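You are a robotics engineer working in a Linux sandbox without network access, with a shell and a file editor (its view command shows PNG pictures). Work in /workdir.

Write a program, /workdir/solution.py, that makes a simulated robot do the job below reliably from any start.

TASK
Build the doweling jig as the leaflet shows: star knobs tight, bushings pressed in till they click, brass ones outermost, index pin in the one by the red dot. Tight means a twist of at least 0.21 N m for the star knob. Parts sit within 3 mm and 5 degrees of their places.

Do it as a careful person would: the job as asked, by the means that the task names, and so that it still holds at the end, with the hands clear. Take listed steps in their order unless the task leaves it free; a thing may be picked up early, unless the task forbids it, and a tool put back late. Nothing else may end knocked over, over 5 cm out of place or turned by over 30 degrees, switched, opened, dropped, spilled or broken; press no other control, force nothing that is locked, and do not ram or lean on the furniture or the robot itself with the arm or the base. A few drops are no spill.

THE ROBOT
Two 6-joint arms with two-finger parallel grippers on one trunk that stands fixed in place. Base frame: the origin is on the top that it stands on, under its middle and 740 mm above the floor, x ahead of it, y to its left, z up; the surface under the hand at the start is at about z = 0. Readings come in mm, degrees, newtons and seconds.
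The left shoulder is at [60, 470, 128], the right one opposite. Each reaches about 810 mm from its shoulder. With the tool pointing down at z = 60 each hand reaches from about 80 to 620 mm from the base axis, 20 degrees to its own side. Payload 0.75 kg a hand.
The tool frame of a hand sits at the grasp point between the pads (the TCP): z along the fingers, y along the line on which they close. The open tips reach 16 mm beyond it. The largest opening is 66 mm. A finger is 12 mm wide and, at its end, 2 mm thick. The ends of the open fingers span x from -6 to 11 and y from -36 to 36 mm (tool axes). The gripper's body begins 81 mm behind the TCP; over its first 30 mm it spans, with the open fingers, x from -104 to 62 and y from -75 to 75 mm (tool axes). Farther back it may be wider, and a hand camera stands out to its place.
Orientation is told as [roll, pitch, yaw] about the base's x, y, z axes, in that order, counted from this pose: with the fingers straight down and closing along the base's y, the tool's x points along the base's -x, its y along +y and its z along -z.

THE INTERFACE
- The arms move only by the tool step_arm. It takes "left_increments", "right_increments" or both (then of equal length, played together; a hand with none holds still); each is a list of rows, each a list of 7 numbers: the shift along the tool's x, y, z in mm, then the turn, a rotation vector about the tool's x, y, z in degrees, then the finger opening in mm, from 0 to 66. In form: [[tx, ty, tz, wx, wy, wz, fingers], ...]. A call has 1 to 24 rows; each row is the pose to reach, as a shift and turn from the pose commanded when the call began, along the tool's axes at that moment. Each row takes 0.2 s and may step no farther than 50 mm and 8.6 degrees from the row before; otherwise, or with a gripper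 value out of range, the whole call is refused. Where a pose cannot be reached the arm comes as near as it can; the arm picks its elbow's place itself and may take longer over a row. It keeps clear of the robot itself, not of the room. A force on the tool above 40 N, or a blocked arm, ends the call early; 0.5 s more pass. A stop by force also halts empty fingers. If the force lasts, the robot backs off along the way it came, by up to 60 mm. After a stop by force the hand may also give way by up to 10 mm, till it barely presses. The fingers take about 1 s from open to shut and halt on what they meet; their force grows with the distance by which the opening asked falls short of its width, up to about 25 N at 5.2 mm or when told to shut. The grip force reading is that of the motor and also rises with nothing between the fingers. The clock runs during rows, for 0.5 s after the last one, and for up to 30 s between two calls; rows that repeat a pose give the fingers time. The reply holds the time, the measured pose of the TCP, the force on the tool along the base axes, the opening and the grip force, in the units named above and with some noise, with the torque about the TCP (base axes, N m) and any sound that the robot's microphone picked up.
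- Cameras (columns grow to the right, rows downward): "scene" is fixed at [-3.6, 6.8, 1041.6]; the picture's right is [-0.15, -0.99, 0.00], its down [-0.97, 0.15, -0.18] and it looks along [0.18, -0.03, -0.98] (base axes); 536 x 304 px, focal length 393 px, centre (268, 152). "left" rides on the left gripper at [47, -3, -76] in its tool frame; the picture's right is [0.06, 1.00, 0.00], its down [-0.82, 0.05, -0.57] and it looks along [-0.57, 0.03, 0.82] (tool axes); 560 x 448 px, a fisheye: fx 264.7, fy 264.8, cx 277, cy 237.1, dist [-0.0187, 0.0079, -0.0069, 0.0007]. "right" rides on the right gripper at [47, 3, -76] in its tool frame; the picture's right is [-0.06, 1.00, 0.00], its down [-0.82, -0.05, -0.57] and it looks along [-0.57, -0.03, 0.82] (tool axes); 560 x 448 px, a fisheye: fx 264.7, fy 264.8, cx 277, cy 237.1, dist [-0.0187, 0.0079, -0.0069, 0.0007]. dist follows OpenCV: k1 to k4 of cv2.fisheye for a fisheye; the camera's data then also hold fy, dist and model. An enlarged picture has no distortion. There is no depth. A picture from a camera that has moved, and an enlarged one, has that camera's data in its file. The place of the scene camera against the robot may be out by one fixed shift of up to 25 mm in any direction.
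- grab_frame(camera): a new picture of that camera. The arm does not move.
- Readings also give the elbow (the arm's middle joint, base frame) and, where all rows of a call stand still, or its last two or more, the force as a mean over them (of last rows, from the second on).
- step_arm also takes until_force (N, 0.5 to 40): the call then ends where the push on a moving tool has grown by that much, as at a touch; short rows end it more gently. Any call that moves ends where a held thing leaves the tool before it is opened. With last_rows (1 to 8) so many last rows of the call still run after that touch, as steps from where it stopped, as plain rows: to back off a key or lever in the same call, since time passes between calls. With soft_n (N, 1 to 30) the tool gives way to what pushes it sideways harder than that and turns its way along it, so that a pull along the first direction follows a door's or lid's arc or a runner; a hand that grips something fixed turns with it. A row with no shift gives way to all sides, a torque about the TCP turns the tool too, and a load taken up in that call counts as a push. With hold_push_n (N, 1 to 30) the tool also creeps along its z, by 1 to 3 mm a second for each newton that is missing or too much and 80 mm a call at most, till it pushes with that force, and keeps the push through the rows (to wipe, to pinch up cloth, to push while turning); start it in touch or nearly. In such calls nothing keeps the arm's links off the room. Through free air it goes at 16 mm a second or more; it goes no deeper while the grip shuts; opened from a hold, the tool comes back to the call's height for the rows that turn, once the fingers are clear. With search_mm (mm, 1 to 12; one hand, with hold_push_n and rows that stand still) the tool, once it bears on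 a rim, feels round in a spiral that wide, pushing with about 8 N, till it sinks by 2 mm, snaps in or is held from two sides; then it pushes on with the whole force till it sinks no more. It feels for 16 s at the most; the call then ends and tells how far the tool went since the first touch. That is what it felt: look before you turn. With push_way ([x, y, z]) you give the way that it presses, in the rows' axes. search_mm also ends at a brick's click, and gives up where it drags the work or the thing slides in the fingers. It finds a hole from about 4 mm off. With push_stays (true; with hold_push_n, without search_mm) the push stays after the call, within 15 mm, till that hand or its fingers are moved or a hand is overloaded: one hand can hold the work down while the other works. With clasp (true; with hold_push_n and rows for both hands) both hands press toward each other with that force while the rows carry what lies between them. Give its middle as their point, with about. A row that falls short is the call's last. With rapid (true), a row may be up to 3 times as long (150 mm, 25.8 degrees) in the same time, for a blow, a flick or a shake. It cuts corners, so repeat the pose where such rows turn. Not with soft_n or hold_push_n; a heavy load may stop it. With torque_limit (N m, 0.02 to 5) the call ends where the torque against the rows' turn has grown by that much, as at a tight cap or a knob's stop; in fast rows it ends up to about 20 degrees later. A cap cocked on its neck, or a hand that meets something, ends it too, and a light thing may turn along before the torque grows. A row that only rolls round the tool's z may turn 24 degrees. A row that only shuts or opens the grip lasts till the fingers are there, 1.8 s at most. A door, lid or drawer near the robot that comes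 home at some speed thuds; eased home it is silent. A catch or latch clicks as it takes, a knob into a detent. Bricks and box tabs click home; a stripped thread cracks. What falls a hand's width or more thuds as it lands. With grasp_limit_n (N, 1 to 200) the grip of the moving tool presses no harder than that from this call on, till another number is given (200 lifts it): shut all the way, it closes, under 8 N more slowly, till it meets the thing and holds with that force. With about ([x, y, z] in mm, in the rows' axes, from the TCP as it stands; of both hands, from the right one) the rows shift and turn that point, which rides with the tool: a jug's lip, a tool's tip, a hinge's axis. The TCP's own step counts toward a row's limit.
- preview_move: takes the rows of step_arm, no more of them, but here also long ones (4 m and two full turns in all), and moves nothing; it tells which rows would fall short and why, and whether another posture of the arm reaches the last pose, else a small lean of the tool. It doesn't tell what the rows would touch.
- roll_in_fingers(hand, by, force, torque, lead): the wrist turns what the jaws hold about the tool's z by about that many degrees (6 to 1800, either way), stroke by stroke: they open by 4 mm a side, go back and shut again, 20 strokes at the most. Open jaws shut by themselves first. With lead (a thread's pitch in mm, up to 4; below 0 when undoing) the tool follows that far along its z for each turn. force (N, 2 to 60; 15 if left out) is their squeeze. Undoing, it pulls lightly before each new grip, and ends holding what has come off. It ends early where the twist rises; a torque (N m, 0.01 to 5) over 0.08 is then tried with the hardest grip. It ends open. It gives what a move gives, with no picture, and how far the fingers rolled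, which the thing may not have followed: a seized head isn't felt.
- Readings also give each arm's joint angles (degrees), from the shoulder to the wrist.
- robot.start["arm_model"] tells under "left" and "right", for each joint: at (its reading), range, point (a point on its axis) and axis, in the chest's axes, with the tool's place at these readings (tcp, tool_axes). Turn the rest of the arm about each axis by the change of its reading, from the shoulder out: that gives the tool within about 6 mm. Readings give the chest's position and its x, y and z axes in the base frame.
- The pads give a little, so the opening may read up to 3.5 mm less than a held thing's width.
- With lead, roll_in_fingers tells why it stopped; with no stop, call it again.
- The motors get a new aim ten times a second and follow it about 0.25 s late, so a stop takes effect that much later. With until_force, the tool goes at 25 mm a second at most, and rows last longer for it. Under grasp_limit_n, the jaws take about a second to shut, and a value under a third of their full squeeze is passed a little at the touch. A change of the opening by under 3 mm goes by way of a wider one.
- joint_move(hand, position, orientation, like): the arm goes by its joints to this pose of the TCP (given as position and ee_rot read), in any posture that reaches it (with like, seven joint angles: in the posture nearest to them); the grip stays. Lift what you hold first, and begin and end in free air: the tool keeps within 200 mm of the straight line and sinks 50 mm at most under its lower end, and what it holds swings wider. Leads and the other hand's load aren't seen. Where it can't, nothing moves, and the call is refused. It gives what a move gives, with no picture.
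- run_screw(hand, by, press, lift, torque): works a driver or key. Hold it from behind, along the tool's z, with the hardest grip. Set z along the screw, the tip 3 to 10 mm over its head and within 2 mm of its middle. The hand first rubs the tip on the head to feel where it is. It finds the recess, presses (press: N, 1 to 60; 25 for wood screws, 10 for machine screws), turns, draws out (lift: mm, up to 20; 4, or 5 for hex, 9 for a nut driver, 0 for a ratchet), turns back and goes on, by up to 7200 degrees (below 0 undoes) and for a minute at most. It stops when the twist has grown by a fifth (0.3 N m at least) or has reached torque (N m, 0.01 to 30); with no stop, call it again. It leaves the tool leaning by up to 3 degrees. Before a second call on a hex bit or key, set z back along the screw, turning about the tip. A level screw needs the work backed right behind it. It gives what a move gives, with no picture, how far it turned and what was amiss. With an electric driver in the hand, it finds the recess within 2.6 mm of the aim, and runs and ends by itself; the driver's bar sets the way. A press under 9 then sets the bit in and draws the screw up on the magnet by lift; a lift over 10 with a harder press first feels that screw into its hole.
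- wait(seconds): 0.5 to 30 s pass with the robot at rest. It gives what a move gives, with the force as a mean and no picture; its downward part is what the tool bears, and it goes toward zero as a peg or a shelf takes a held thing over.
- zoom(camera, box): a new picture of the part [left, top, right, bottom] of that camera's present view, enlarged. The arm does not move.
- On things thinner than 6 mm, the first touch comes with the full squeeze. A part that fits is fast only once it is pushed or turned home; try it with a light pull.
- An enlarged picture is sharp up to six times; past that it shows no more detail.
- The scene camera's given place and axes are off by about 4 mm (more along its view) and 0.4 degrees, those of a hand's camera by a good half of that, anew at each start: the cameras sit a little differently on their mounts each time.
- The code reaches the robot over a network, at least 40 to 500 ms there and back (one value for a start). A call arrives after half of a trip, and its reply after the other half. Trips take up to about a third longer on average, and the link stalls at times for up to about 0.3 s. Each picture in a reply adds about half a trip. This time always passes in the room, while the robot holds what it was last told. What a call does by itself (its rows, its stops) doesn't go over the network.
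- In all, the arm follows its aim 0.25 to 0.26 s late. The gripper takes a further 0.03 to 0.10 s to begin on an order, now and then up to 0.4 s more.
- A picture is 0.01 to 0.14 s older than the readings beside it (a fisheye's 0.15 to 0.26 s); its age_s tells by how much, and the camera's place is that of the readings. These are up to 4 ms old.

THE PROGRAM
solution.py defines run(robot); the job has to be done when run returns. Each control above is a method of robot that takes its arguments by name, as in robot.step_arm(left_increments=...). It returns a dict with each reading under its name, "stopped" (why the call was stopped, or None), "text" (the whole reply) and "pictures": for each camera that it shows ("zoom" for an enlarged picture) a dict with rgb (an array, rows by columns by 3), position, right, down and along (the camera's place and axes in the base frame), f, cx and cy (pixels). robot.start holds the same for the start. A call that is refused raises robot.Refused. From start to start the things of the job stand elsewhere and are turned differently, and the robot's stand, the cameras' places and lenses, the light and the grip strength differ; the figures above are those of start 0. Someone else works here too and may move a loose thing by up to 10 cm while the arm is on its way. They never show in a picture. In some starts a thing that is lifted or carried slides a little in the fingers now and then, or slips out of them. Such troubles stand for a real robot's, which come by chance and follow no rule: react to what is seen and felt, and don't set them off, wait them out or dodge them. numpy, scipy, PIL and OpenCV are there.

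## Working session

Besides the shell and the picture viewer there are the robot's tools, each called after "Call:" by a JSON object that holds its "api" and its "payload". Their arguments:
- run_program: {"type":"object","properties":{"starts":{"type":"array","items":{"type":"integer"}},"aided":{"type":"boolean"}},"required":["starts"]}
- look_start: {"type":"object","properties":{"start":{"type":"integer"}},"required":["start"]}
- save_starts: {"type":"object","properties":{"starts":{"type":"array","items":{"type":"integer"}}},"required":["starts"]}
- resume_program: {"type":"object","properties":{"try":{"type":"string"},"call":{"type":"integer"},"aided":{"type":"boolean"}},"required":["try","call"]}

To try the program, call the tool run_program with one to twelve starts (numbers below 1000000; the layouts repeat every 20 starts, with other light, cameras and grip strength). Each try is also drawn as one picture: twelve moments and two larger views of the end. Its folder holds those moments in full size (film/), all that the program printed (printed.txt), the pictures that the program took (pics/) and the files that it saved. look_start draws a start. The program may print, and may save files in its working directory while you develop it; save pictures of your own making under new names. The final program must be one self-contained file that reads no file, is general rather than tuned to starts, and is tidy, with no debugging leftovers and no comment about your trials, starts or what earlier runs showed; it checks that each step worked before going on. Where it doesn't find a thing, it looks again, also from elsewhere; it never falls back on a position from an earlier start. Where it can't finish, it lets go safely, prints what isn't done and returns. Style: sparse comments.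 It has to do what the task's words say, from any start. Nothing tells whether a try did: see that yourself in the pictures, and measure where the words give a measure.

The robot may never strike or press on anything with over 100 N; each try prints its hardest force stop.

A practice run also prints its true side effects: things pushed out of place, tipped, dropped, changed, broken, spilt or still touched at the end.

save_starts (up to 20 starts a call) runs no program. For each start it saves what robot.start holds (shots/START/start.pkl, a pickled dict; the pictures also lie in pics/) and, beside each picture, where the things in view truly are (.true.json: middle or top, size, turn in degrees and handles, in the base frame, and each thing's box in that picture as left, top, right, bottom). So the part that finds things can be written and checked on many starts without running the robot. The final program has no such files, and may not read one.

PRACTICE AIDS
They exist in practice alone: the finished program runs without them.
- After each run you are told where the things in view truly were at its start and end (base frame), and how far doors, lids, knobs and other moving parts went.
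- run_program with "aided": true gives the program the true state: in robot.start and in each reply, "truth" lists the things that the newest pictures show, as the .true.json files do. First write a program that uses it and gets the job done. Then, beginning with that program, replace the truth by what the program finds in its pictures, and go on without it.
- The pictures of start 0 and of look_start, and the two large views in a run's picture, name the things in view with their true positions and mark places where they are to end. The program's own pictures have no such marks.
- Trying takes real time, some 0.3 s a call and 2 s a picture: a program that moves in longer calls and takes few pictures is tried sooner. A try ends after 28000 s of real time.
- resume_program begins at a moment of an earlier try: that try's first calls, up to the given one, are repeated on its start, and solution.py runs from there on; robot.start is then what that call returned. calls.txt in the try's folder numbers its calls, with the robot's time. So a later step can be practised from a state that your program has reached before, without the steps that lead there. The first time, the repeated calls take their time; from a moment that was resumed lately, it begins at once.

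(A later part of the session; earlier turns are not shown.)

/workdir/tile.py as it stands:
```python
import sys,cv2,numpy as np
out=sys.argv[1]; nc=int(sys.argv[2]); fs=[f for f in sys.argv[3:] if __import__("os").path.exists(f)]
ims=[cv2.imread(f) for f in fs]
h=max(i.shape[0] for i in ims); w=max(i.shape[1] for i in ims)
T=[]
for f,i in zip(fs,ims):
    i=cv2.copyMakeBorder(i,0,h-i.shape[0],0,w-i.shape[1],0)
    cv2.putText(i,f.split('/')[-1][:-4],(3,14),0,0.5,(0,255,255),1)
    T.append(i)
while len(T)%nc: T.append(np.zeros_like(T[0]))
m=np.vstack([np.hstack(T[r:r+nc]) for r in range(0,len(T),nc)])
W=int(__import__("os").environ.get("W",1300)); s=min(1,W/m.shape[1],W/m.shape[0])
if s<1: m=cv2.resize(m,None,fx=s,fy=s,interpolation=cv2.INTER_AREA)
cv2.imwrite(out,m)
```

Call:
{"api": "run_program", "payload": {"starts": [289,290,291,292,293,294,295,296,297,298]}}

```text
start 289: the program ran to its end; ended at 840 s after 429 calls; force stops 0; side effects: none; picture: runs/049_start289/film.png
truly, at the start (base frame, mm): beech jig fence middle [309.0, -6.0, 26.0], turned 117.0 degrees; drilled jig plate middle [312.0, 420.0, 12.0], turned -11.0 degrees; index pin middle [398.0, -273.0, 29.0], turned -86.0 degrees; thick washer middle [190.0, 305.0, 24.0], turned -90.0 degrees; thick washer middle [190.0, 255.0, 24.0], turned -90.0 degrees; brass drill bushing middle [391.0, -173.0, 35.0], turned -86.0 degrees; steel drill bushing middle [340.0, -177.0, 35.0], turned -86.0 degrees; steel drill bushing middle [350.0, -327.0, 35.0], turned -86.0 degrees; steel drill bushing middle [395.0, -223.0, 35.0], turned -86.0 degrees; steel drill bushing middle [346.0, -277.0, 35.0], turned -86.0 degrees; brass drill bushing middle [343.0, -227.0, 35.0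], turned -86.0 degrees; star knob middle [181.0, -64.0, 12.0], turned -101.0 degrees; star knob middle [84.0, -204.0, 12.0], turned 21.0 degrees; bushing block middle [371.0, -250.0, 18.0], turned -86.0 degrees; leaflet middle [518.0, 97.0, 133.0], turned -89.0 degrees
truly, at the end (base frame, mm): beech jig fence middle [235.0, 33.0, 26.0], turned 159.0 degrees; drilled jig plate middle [231.0, 22.0, 36.0], turned -21.0 degrees; index pin middle [151.0, 36.0, 44.0], turned -43.0 degrees; thick washer middle [134.0, 71.0, 44.0], turned -136.0 degrees; thick washer middle [336.0, -6.0, 44.0], turned -90.0 degrees; brass drill bushing middle [151.0, 36.0, 41.0], turned -96.0 degrees; steel drill bushing middle [240.0, 1.0, 41.0], turned -66.0 degrees; steel drill bushing middle [181.0, 24.0, 41.0], turned -46.0 degrees; steel drill bushing middle [270.0, -10.0, 41.0], turned -45.0 degrees; steel drill bushing middle [211.0, 13.0, 41.0], turned -47.0 degrees; brass drill bushing middle [300.0, -22.0, 41.0], turned -58.0 degrees; star knob middle [134.0, 71.0, 58.0], turned 131.0 degrees; star knob middle [336.0, -6.0, 58.0], turned -152.0 degrees; bushing block middle [369.0, -251.0, 18.0], turned -85.0 degrees; small primed panel middle [270.0, 750.0, 78.0], turned -90.0 degrees; leaflet middle [518.0, 97.0, 133.0], turned -89.0 degrees
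Trying again: the jig has shifted under the hand.
Trying again: the jig has shifted under the hand.
The jig is built.

start 290: the program ran to its end; ended at 1720 s after 727 calls; force stops 0; side effects: none; picture: runs/049_start290/film.png
truly, at the start (base frame, mm): beech jig fence middle [323.0, 127.0, 26.0], turned -89.0 degrees; drilled jig plate middle [211.0, 274.0, 16.0], turned -90.0 degrees; index pin middle [415.0, -318.0, 24.0], turned 146.0 degrees; thick washer middle [140.0, 255.0, 24.0], turned -90.0 degrees; thick washer middle [140.0, 205.0, 24.0], turned -90.0 degrees; brass drill bushing middle [234.0, -152.0, 35.0], turned -63.0 degrees; steel drill bushing middle [188.0, -175.0, 35.0], turned -63.0 degrees; steel drill bushing middle [257.0, -309.0, 35.0], turned -63.0 degrees; steel drill bushing middle [257.0, -196.0, 35.0], turned -63.0 degrees; steel drill bushing middle [234.0, -264.0, 35.0], turned -63.0 degrees; brass drill bushing middle [211.0, -220.0, 35.0], turned -63.0 degrees; star knob middle [54.0, -155.0, 12.0], turned -175.0 degrees; star knob middle [96.0, -251.0, 12.0], turned -13.0 degrees; leaflet middle [475.0, 103.0, 133.0], turned -92.0 degrees; bushing block middle [245.0, -230.0, 18.0], turned -63.0 degrees
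truly, at the end (base frame, mm): beech jig fence middle [218.0, 43.0, 26.0], turned -22.0 degrees; drilled jig plate middle [222.0, 53.0, 36.0], turned 159.0 degrees; index pin middle [302.0, 39.0, 44.0], turned -81.0 degrees; thick washer middle [318.0, 3.0, 44.0], turned -90.0 degrees; brass drill bushing middle [302.0, 39.0, 41.0], turned 167.0 degrees; steel drill bushing middle [243.0, 63.0, 41.0], turned 159.0 degrees; steel drill bushing middle [213.0, 75.0, 41.0], turned 92.0 degrees; steel drill bushing middle [183.0, 86.0, 41.0], turned -44.0 degrees; steel drill bushing middle [273.0, 51.0, 41.0], turned -42.0 degrees; brass drill bushing middle [154.0, 98.0, 41.0], turned -134.0 degrees; star knob middle [318.0, 4.0, 58.0], turned 29.0 degrees; star knob middle [117.0, 83.0, 58.0], turned 152.0 degrees; bushing block middle [246.0, -230.0, 18.0], turned -63.0 degrees; small primed panel middle [289.0, 700.0, 78.0], turned -90.0 degrees; small primed panel middle [220.0, 700.0, 78.0], turned -90.0 degrees; leaflet middle [533.0, 89.0, 133.0], turned -94.0 degrees
Trying again: the bushing block is not where it was.
Trying again: the bushing block is not where it was.
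Trying again: the bushing block is not where it was.
Trying again: the bushing block is not where it was.
Trying again: the bushing block is not where it was.
Trying again: the bushing block is not where it was.
Trying again: the bushing block is not where it was.
Trying again: the bushing block is not where it was.
Trying again: the bushing block is not where it was.
The jig is built.

start 291: the program ran to its end; ended at 742 s after 396 calls; force stops 0; side effects: none; picture: runs/049_start291/film.png
truly, at the start (base frame, mm): beech jig fence middle [298.0, 149.0, 26.0], turned -179.0 degrees; drilled jig plate middle [319.0, 326.0, 16.0], turned -89.0 degrees; index pin middle [410.0, -148.0, 24.0], turned 26.0 degrees; thick washer middle [240.0, 305.0, 24.0], turned -90.0 degrees; thick washer middle [240.0, 255.0, 24.0], turned -90.0 degrees; brass drill bushing middle [343.0, -158.0, 35.0], turned -87.0 degrees; steel drill bushing middle [291.0, -161.0, 35.0], turned -87.0 degrees; steel drill bushing middle [299.0, -311.0, 35.0], turned -87.0 degrees; steel drill bushing middle [345.0, -208.0, 35.0], turned -87.0 degrees; steel drill bushing middle [296.0, -261.0, 35.0], turned -87.0 degrees; brass drill bushing middle [293.0, -211.0, 35.0], turned -87.0 degrees; star knob middle [185.0, -51.0, 12.0], turned -146.0 degrees; star knob middle [122.0, -124.0, 12.0], turned 168.0 degrees; bushing block middle [321.0, -234.0, 18.0], turned -87.0 degrees; leaflet middle [583.0, 135.0, 133.0], turned -80.0 degrees
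truly, at the end (base frame, mm): beech jig fence middle [245.0, 28.0, 26.0], turned 160.0 degrees; drilled jig plate middle [242.0, 18.0, 36.0], turned -20.0 degrees; index pin middle [161.0, 30.0, 44.0], turned 96.0 degrees; thick washer middle [144.0, 66.0, 44.0], turned -121.0 degrees; thick washer middle [346.0, -8.0, 44.0], turned -87.0 degrees; brass drill bushing middle [161.0, 30.0, 41.0], turned -50.0 degrees; steel drill bushing middle [221.0, 8.0, 41.0], turned -64.0 degrees; steel drill bushing middle [251.0, -3.0, 41.0], turned -46.0 degrees; steel drill bushing middle [281.0, -14.0, 41.0], turned -65.0 degrees; steel drill bushing middle [191.0, 19.0, 41.0], turned -66.0 degrees; brass drill bushing middle [311.0, -25.0, 41.0], turned -81.0 degrees; star knob middle [347.0, -9.0, 58.0], turned 89.0 degrees; star knob middle [144.0, 65.0, 58.0], turned 55.0 degrees; bushing block middle [321.0, -233.0, 18.0], turned -87.0 degrees; small primed panel middle [320.0, 750.0, 78.0], turned -90.0 degrees; leaflet middle [583.0, 135.0, 133.0], turned -80.0 degrees
The jig is built.

start 292: the program ran to its end; ended at 848 s after 410 calls; force stops 0; side effects: none; picture: runs/049_start292/film.png
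truly, at the start (base frame, mm): beech jig fence middle [246.0, 57.0, 26.0], turned -87.0 degrees; drilled jig plate middle [357.0, 307.0, 16.0], turned -86.0 degrees; index pin middle [407.0, -295.0, 24.0], turned 108.0 degrees; thick washer middle [240.0, 305.0, 24.0], turned -90.0 degrees; thick washer middle [240.0, 255.0, 24.0], turned -90.0 degrees; brass drill bushing middle [323.0, -181.0, 35.0], turned -81.0 degrees; steel drill bushing middle [272.0, -189.0, 35.0], turned -81.0 degrees; steel drill bushing middle [294.0, -337.0, 35.0], turned -81.0 degrees; steel drill bushing middle [331.0, -231.0, 35.0], turned -81.0 degrees; steel drill bushing middle [287.0, -288.0, 35.0], turned -81.0 degrees; brass drill bushing middle [279.0, -238.0, 35.0], turned -81.0 degrees; star knob middle [202.0, -248.0, 12.0], turned 129.0 degrees; star knob middle [127.0, -293.0, 12.0], turned 125.0 degrees; bushing block middle [309.0, -259.0, 18.0], turned -81.0 degrees; leaflet middle [578.0, 45.0, 133.0], turned -101.0 degrees
truly, at the end (base frame, mm): beech jig fence middle [246.0, -42.0, 26.0], turned -160.0 degrees; drilled jig plate middle [249.0, -53.0, 36.0], turned 20.0 degrees; index pin middle [179.0, -96.0, 44.0], turned -149.0 degrees; thick washer middle [144.0, -78.0, 44.0], turned -131.0 degrees; thick washer middle [347.0, -6.0, 44.0], turned -93.0 degrees; brass drill bushing middle [179.0, -96.0, 41.0], turned -115.0 degrees; steel drill bushing middle [240.0, -74.0, 41.0], turned -71.0 degrees; steel drill bushing middle [209.0, -85.0, 41.0], turned -50.0 degrees; steel drill bushing middle [300.0, -53.0, 41.0], turned -48.0 degrees; steel drill bushing middle [270.0, -63.0, 41.0], turned -46.0 degrees; brass drill bushing middle [330.0, -42.0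, 41.0], turned -70.0 degrees; star knob middle [347.0, -6.0, 58.0], turned 31.0 degrees; star knob middle [144.0, -79.0, 58.0], turned 52.0 degrees; bushing block middle [308.0, -259.0, 18.0], turned -81.0 degrees; small primed panel middle [320.0, 750.0, 78.0], turned -90.0 degrees; small primed panel middle [389.0, 750.0, 78.0], turned -90.0 degrees
The jig is built.

start 293: the program ran to its end; ended at 849 s after 451 calls; force stops 0; side effects: none; picture: runs/049_start293/film.png
truly, at the start (base frame, mm): beech jig fence middle [145.0, -3.0, 26.0], turned -99.0 degrees; drilled jig plate middle [254.0, 282.0, 16.0], turned 73.0 degrees; index pin middle [301.0, -276.0, 29.0], turned -98.0 degrees; thick washer middle [140.0, 205.0, 24.0], turned -90.0 degrees; thick washer middle [140.0, 155.0, 24.0], turned -90.0 degrees; brass drill bushing middle [314.0, -177.0, 35.0], turned -98.0 degrees; steel drill bushing middle [263.0, -170.0, 35.0], turned -98.0 degrees; steel drill bushing middle [243.0, -319.0, 35.0], turned -98.0 degrees; steel drill bushing middle [307.0, -227.0, 35.0], turned -98.0 degrees; steel drill bushing middle [249.0, -269.0, 35.0], turned -98.0 degrees; brass drill bushing middle [256.0, -220.0, 35.0], turned -98.0 degrees; star knob middle [64.0, -197.0, 12.0], turned -82.0 degrees; star knob middle [172.0, -236.0, 12.0], turned -6.0 degrees; leaflet middle [473.0, 25.0, 133.0], turned -85.0 degrees; bushing block middle [278.0, -248.0, 18.0], turned -98.0 degrees
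truly, at the end (base frame, mm): beech jig fence middle [214.0, -51.0, 26.0], turned -162.0 degrees; drilled jig plate middle [217.0, -61.0, 36.0], turned 18.0 degrees; index pin middle [147.0, -102.0, 44.0], turned -12.0 degrees; thick washer middle [112.0, -85.0, 44.0], turned -109.0 degrees; thick washer middle [317.0, -16.0, 44.0], turned -95.0 degrees; brass drill bushing middle [147.0, -102.0, 41.0], turned -51.0 degrees; steel drill bushing middle [177.0, -92.0, 41.0], turned -79.0 degrees; steel drill bushing middle [207.0, -82.0, 41.0], turned -117.0 degrees; steel drill bushing middle [268.0, -62.0, 41.0], turned -72.0 degrees; steel drill bushing middle [238.0, -72.0, 41.0], turned -96.0 degrees; brass drill bushing middle [299.0, -51.0, 41.0], turned -97.0 degrees; star knob middle [112.0, -85.0, 58.0], turned -28.0 degrees; star knob middle [316.0, -17.0, 58.0], turned -149.0 degrees; bushing block middle [278.0, -248.0, 18.0], turned -98.0 degrees; small primed panel middle [290.0, 650.0, 78.0], turned -90.0 degrees; small primed panel middle [220.0, 650.0, 78.0], turned -90.0 degrees
Trying again: the left arm stopped in row 8 (left hand): the held thing left the tool; the commanded pose is now the measured one.
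The jig is built.

start 294: the program ran to its end; ended at 797 s after 429 calls; force stops 0; side effects: none; picture: runs/049_start294/film.png
truly, at the start (base frame, mm): beech jig fence middle [285.0, 96.0, 26.0], turned 117.0 degrees; drilled jig plate middle [329.0, 435.0, 14.0], turned 92.0 degrees; index pin middle [465.0, -167.0, 24.0], turned 69.0 degrees; thick washer middle [240.0, 305.0, 24.0], turned -90.0 degrees; thick washer middle [240.0, 255.0, 24.0], turned -90.0 degrees; brass drill bushing middle [346.0, -159.0, 35.0], turned -100.0 degrees; steel drill bushing middle [295.0, -150.0, 35.0], turned -100.0 degrees; steel drill bushing middle [268.0, -297.0, 35.0], turned -100.0 degrees; steel drill bushing middle [337.0, -208.0, 35.0], turned -100.0 degrees; steel drill bushing middle [277.0, -248.0, 35.0], turned -100.0 degrees; brass drill bushing middle [286.0, -199.0, 35.0], turned -100.0 degrees; star knob middle [120.0, -40.0, 12.0], turned 91.0 degrees; star knob middle [125.0, -166.0, 12.0], turned 11.0 degrees; bushing block middle [307.0, -228.0, 18.0], turned -100.0 degrees; leaflet middle [562.0, 117.0, 133.0], turned -77.0 degrees
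truly, at the end (base frame, mm): beech jig fence middle [221.0, 28.0, 26.0], turned 160.0 degrees; drilled jig plate middle [218.0, 18.0, 36.0], turned -19.0 degrees; index pin middle [137.0, 29.0, 44.0], turned 141.0 degrees; thick washer middle [120.0, 65.0, 44.0], turned -124.0 degrees; thick washer middle [323.0, -7.0, 44.0], turned -111.0 degrees; brass drill bushing middle [137.0, 29.0, 41.0], turned -75.0 degrees; steel drill bushing middle [167.0, 18.0, 41.0], turned -88.0 degrees; steel drill bushing middle [227.0, -3.0, 41.0], turned -104.0 degrees; steel drill bushing middle [258.0, -14.0, 41.0], turned -65.0 degrees; steel drill bushing middle [197.0, 7.0, 41.0], turned -84.0 degrees; brass drill bushing middle [288.0, -25.0, 41.0], turned -102.0 degrees; star knob middle [120.0, 65.0, 58.0], turned -96.0 degrees; star knob middle [323.0, -8.0, 58.0], turned -89.0 degrees; bushing block middle [307.0, -228.0, 18.0], turned -101.0 degrees; small primed panel middle [320.0, 750.0, 78.0], turned -90.0 degrees; small primed panel middle [390.0, 750.0, 78.0], turned -90.0 degrees
Trying again: the left arm stopped in row 9 (left hand): the held thing left the tool; the commanded pose is now the measured one.
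The jig is built.

start 295: the program ran to its end; ended at 1050 s after 442 calls; force stops 0; side effects: none; picture: runs/049_start295/film.png
truly, at the start (base frame, mm): beech jig fence middle [261.0, -92.0, 26.0], turned -173.0 degrees; drilled jig plate middle [358.0, 317.0, 11.0], turned -102.0 degrees; index pin middle [473.0, -265.0, 24.0], turned 172.0 degrees; thick washer middle [190.0, 305.0, 24.0], turned -90.0 degrees; thick washer middle [190.0, 255.0, 24.0], turned -90.0 degrees; brass drill bushing middle [296.0, -185.0, 35.0], turned -90.0 degrees; steel drill bushing middle [244.0, -185.0, 35.0], turned -90.0 degrees; steel drill bushing middle [244.0, -335.0, 35.0], turned -90.0 degrees; steel drill bushing middle [296.0, -235.0, 35.0], turned -90.0 degrees; steel drill bushing middle [244.0, -285.0, 35.0], turned -90.0 degrees; brass drill bushing middle [244.0, -235.0, 35.0], turned -90.0 degrees; star knob middle [148.0, -269.0, 12.0], turned -78.0 degrees; leaflet middle [555.0, 44.0, 133.0], turned -92.0 degrees; bushing block middle [270.0, -260.0, 18.0], turned -90.0 degrees
truly, at the end (base frame, mm): beech jig fence middle [214.0, -43.0, 26.0], turned -161.0 degrees; drilled jig plate middle [218.0, -54.0, 36.0], turned 19.0 degrees; index pin middle [148.0, -96.0, 44.0], turned -60.0 degrees; thick washer middle [112.0, -78.0, 44.0], turned -131.0 degrees; thick washer middle [316.0, -8.0, 44.0], turned -94.0 degrees; brass drill bushing middle [148.0, -96.0, 41.0], turned -116.0 degrees; steel drill bushing middle [239.0, -64.0, 41.0], turned -91.0 degrees; steel drill bushing middle [208.0, -75.0, 41.0], turned -49.0 degrees; steel drill bushing middle [269.0, -54.0, 41.0], turned -71.0 degrees; steel drill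 bushing middle [178.0, -85.0, 41.0], turned -56.0 degrees; brass drill bushing middle [299.0, -43.0, 41.0], turned -71.0 degrees; star knob middle [316.0, -8.0, 58.0], turned 153.0 degrees; star knob middle [112.0, -79.0, 58.0], turned 28.0 degrees; bushing block middle [271.0, -260.0, 18.0], turned -90.0 degrees; small primed panel middle [270.0, 750.0, 78.0], turned -90.0 degrees; small primed panel middle [339.0, 750.0, 78.0], turned -90.0 degrees
Trying again: the jig has shifted under the hand.
The jig is built.

start 296: the program ran to its end; ended at 858 s after 431 calls; force stops 0; side effects: none; picture: runs/049_start296/film.png
truly, at the start (base frame, mm): beech jig fence middle [278.0, 85.0, 26.0], turned 126.0 degrees; drilled jig plate middle [47.0, 191.0, 6.0], turned -92.0 degrees; index pin middle [338.0, -204.0, 29.0], turned -82.0 degrees; thick washer middle [190.0, 305.0, 24.0], turned -90.0 degrees; thick washer middle [190.0, 255.0, 24.0], turned -90.0 degrees; brass drill bushing middle [325.0, -105.0, 35.0], turned -82.0 degrees; steel drill bushing middle [273.0, -112.0, 35.0], turned -82.0 degrees; steel drill bushing middle [293.0, -261.0, 35.0], turned -82.0 degrees; steel drill bushing middle [332.0, -155.0, 35.0], turned -82.0 degrees; steel drill bushing middle [287.0, -211.0, 35.0], turned -82.0 degrees; brass drill bushing middle [280.0, -162.0, 35.0], turned -82.0 degrees; star knob middle [172.0, -85.0, 12.0], turned 114.0 degrees; star knob middle [124.0, -192.0, 12.0], turned 22.0 degrees; bushing block middle [309.0, -183.0, 18.0], turned -82.0 degrees; leaflet middle [523.0, 20.0, 133.0], turned -99.0 degrees
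truly, at the end (base frame, mm): beech jig fence middle [226.0, 12.0, 26.0], turned 157.0 degrees; drilled jig plate middle [231.0, 22.0, 36.0], turned 157.0 degrees; index pin middle [311.0, 6.0, 44.0], turned -34.0 degrees; thick washer middle [326.0, -30.0, 44.0], turned -113.0 degrees; thick washer middle [127.0, 54.0, 44.0], turned -105.0 degrees; brass drill bushing middle [311.0, 6.0, 41.0], turned -68.0 degrees; steel drill bushing middle [252.0, 31.0, 41.0], turned -44.0 degrees; steel drill bushing middle [281.0, 18.0, 41.0], turned -47.0 degrees; steel drill bushing middle [193.0, 56.0, 41.0], turned -79.0 degrees; steel drill bushing middle [222.0, 43.0, 41.0], turned -105.0 degrees; brass drill bushing middle [163.0, 68.0, 41.0], turned -68.0 degrees; star knob middle [127.0, 54.0, 58.0], turned -100.0 degrees; star knob middle [326.0, -30.0, 58.0], turned -93.0 degrees; bushing block middle [309.0, -183.0, 18.0], turned -82.0 degrees
Trying again: the jig has shifted under the hand.
The jig is built.

start 297: the program ran to its end; ended at 1888 s after 808 calls; force stops 0; side effects: none; picture: runs/049_start297/film.png
truly, at the start (base frame, mm): beech jig fence middle [292.0, -57.0, 26.0], turned 95.0 degrees; drilled jig plate middle [189.0, 336.0, 14.0], turned -10.0 degrees; index pin middle [380.0, -347.0, 24.0], turned -96.0 degrees; thick washer middle [190.0, 255.0, 24.0], turned -90.0 degrees; thick washer middle [190.0, 205.0, 24.0], turned -90.0 degrees; brass drill bushing middle [268.0, -249.0, 35.0], turned -83.0 degrees; steel drill bushing middle [217.0, -255.0, 35.0], turned -83.0 degrees; steel drill bushing middle [234.0, -404.0, 35.0], turned -83.0 degrees; steel drill bushing middle [274.0, -299.0, 35.0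], turned -83.0 degrees; steel drill bushing middle [228.0, -355.0, 35.0], turned -83.0 degrees; brass drill bushing middle [222.0, -305.0, 35.0], turned -83.0 degrees; star knob middle [190.0, -63.0, 12.0], turned -126.0 degrees; star knob middle [86.0, -274.0, 12.0], turned 118.0 degrees; small primed panel middle [339.0, 700.0, 78.0], turned -90.0 degrees; small primed panel middle [270.0, 700.0, 78.0], turned -90.0 degrees; bushing block middle [251.0, -327.0, 18.0], turned -83.0 degrees
truly, at the end (base frame, mm): beech jig fence middle [239.0, 27.0, 26.0], turned -19.0 degrees; drilled jig plate middle [235.0, 17.0, 36.0], turned -19.0 degrees; index pin middle [380.0, -347.0, 24.0], turned -96.0 degrees; thick washer middle [341.0, -9.0, 44.0], turned -87.0 degrees; brass drill bushing middle [268.0, -249.0, 35.0], turned -83.0 degrees; steel drill bushing middle [217.0, -255.0, 35.0], turned -83.0 degrees; steel drill bushing middle [234.0, -404.0, 35.0], turned -83.0 degrees; steel drill bushing middle [274.0, -299.0, 35.0], turned -83.0 degrees; steel drill bushing middle [224.0, -335.0, 47.0], turned 76.0 degrees; brass drill bushing middle [223.0, -305.0, 35.0], turned -83.0 degrees; star knob middle [341.0, -9.0, 58.0], turned 91.0 degrees; star knob middle [137.0, 63.0, 58.0], turned 57.0 degrees; bushing block middle [251.0, -327.0, 18.0], turned -83.0 degrees; small primed panel middle [339.0, 700.0, 78.0], turned -90.0 degrees; small primed panel middle [270.0, 700.0, 78.0], turned -90.0 degrees
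Trying again: the plate has slid in the fingers.
Trying again: the jig has shifted under the hand.
Trying again: the right arm stopped in row 9 (right hand): the held thing left the tool; the commanded pose is now the measured one.
Trying again: the steel bushing is nowhere to be seen.
Trying again: the steel bushing is nowhere to be seen.
Trying again: the steel bushing is nowhere to be seen.
Stopped: the steel bushing is nowhere to be seen. Not done: steel bushing, steel bushing, steel bushing, steel bushing, brass bushing, brass bushing, index pin.

start 298: the program ran to its end; ended at 2542 s after 850 calls; force stops 0; side effects: none; picture: runs/049_start298/film.png
truly, at the start (base frame, mm): beech jig fence middle [259.0, -19.0, 26.0], turned -117.0 degrees; drilled jig plate middle [274.0, 311.0, 15.0], turned -73.0 degrees; index pin middle [322.0, -179.0, 24.0], turned 81.0 degrees; thick washer middle [140.0, 305.0, 24.0], turned -90.0 degrees; thick washer middle [140.0, 255.0, 24.0], turned -90.0 degrees; brass drill bushing middle [238.0, -197.0, 35.0], turned -90.0 degrees; steel drill bushing middle [186.0, -196.0, 35.0], turned -90.0 degrees; steel drill bushing middle [185.0, -346.0, 35.0], turned -90.0 degrees; steel drill bushing middle [238.0, -247.0, 35.0], turned -90.0 degrees; steel drill bushing middle [186.0, -296.0, 35.0], turned -90.0 degrees; brass drill bushing middle [186.0, -246.0, 35.0], turned -90.0 degrees; star knob middle [4.0, -187.0, 12.0], turned -19.0 degrees; star knob middle [106.0, -336.0, 12.0], turned -82.0 degrees; leaflet middle [489.0, 9.0, 133.0], turned -85.0 degrees; bushing block middle [212.0, -272.0, 18.0], turned -90.0 degrees
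truly, at the end (base frame, mm): beech jig fence middle [227.0, -50.0, 26.0], turned -160.0 degrees; drilled jig plate middle [232.0, -60.0, 36.0], turned 20.0 degrees; index pin middle [322.0, -179.0, 24.0], turned 81.0 degrees; thick washer middle [126.0, -86.0, 44.0], turned 179.0 degrees; thick washer middle [329.0, -12.0, 44.0], turned -79.0 degrees; brass drill bushing middle [238.0, -197.0, 35.0], turned -90.0 degrees; steel drill bushing middle [186.0, -196.0, 35.0], turned -90.0 degrees; steel drill bushing middle [185.0, -346.0, 35.0], turned -90.0 degrees; steel drill bushing middle [238.0, -247.0, 35.0], turned -90.0 degrees; steel drill bushing middle [186.0, -296.0, 35.0], turned -90.0 degrees; brass drill bushing middle [186.0, -246.0, 35.0], turned -90.0 degrees; star knob middle [106.0, -336.0, 12.0], turned -82.0 degrees; bushing block middle [212.0, -272.0, 18.0], turned -90.0 degrees; small primed panel middle [289.0, 750.0, 78.0], turned -90.0 degrees; small primed panel middle [220.0, 750.0, 78.0], turned -90.0 degrees; leaflet middle [554.0, 51.0, 133.0], turned -90.0 degrees
Trying again: the bushing block is not where it was.
Trying again: the star knob is not where it was.
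Trying again: the star knob is nowhere to be seen.
Trying again: the star knob is nowhere to be seen.
Trying again: the right arm fell short of [ 505. -167.  150.].
Trying again: the star knob is nowhere to be seen.
Stopped: the star knob is nowhere to be seen. Not done: star knob, star knob, steel bushing, steel bushing, steel bushing, steel bushing, brass bushing, brass bushing, index pin.
```

```bash
cd /workdir; cmp solution.py final_c.py && echo "clean build in place"; grep -nE "open\(|pickle|truth|imwrite" solution.py | head; grep -n "print(" solution.py; W=1900 python tile.py view/last.png 2 runs/049_start297/film.png runs/049_start298/film.png
```

```text
clean build in place
1394:        self.clutter |= self.footprint(PLATE, self.plate.T)
1414:    def footprint(kind, T):
1805:                self.clutter |= self.footprint(part.kind, target)
2190:                print(f"Trying again: {trouble}.")
2216:        print("The jig is built.")
2218:        print(f"Stopped: {trouble}. Not done: {', '.join(step[0] for step in steps)}.")
```

View /workdir/view/last.png

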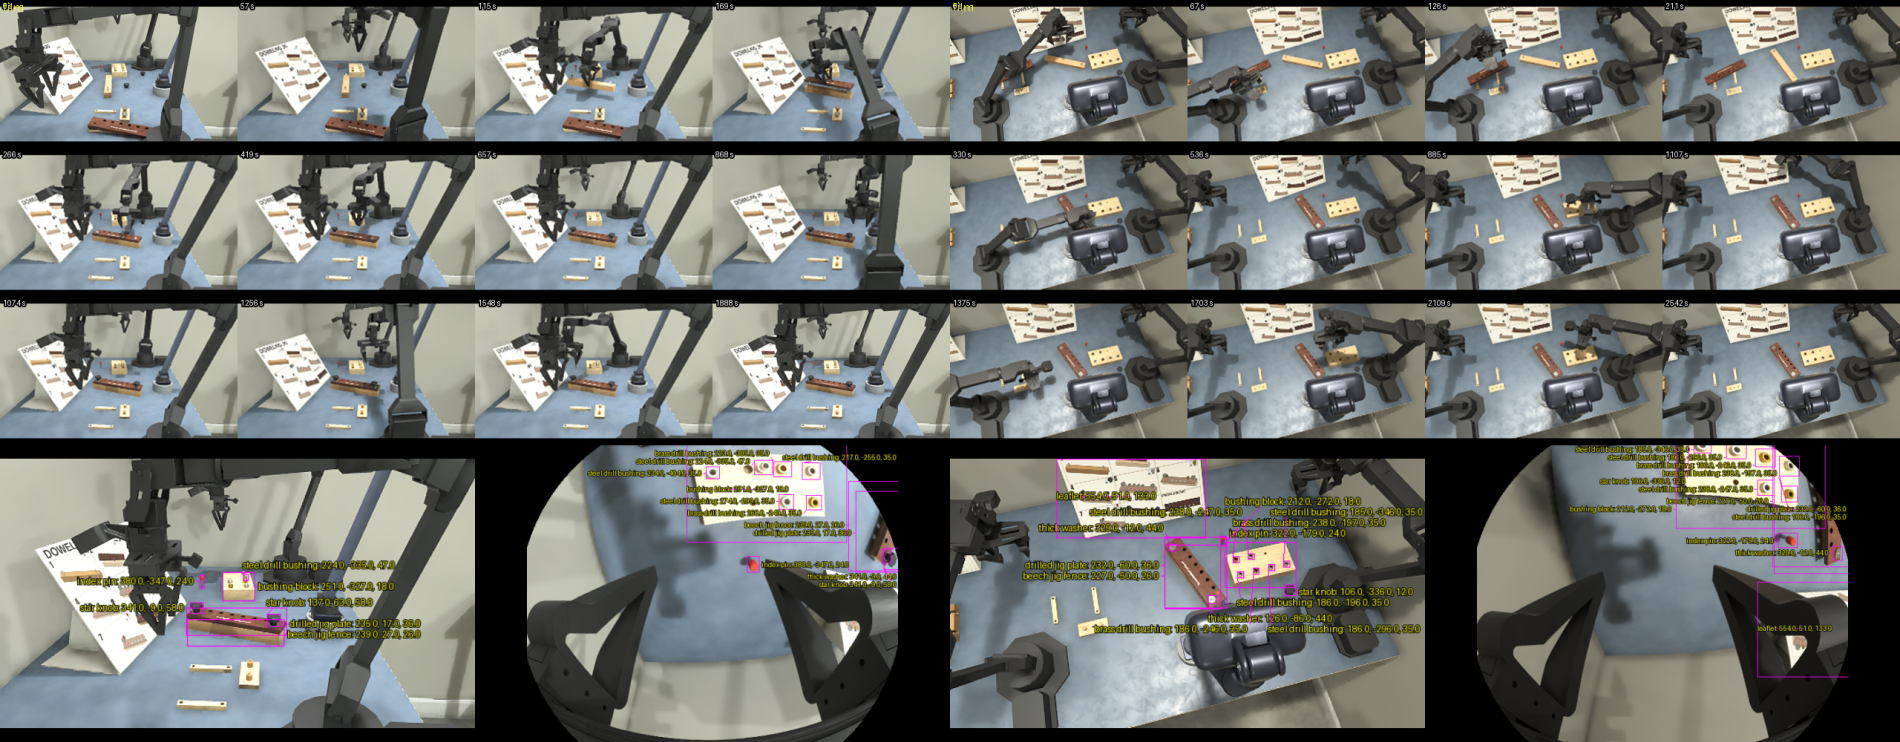

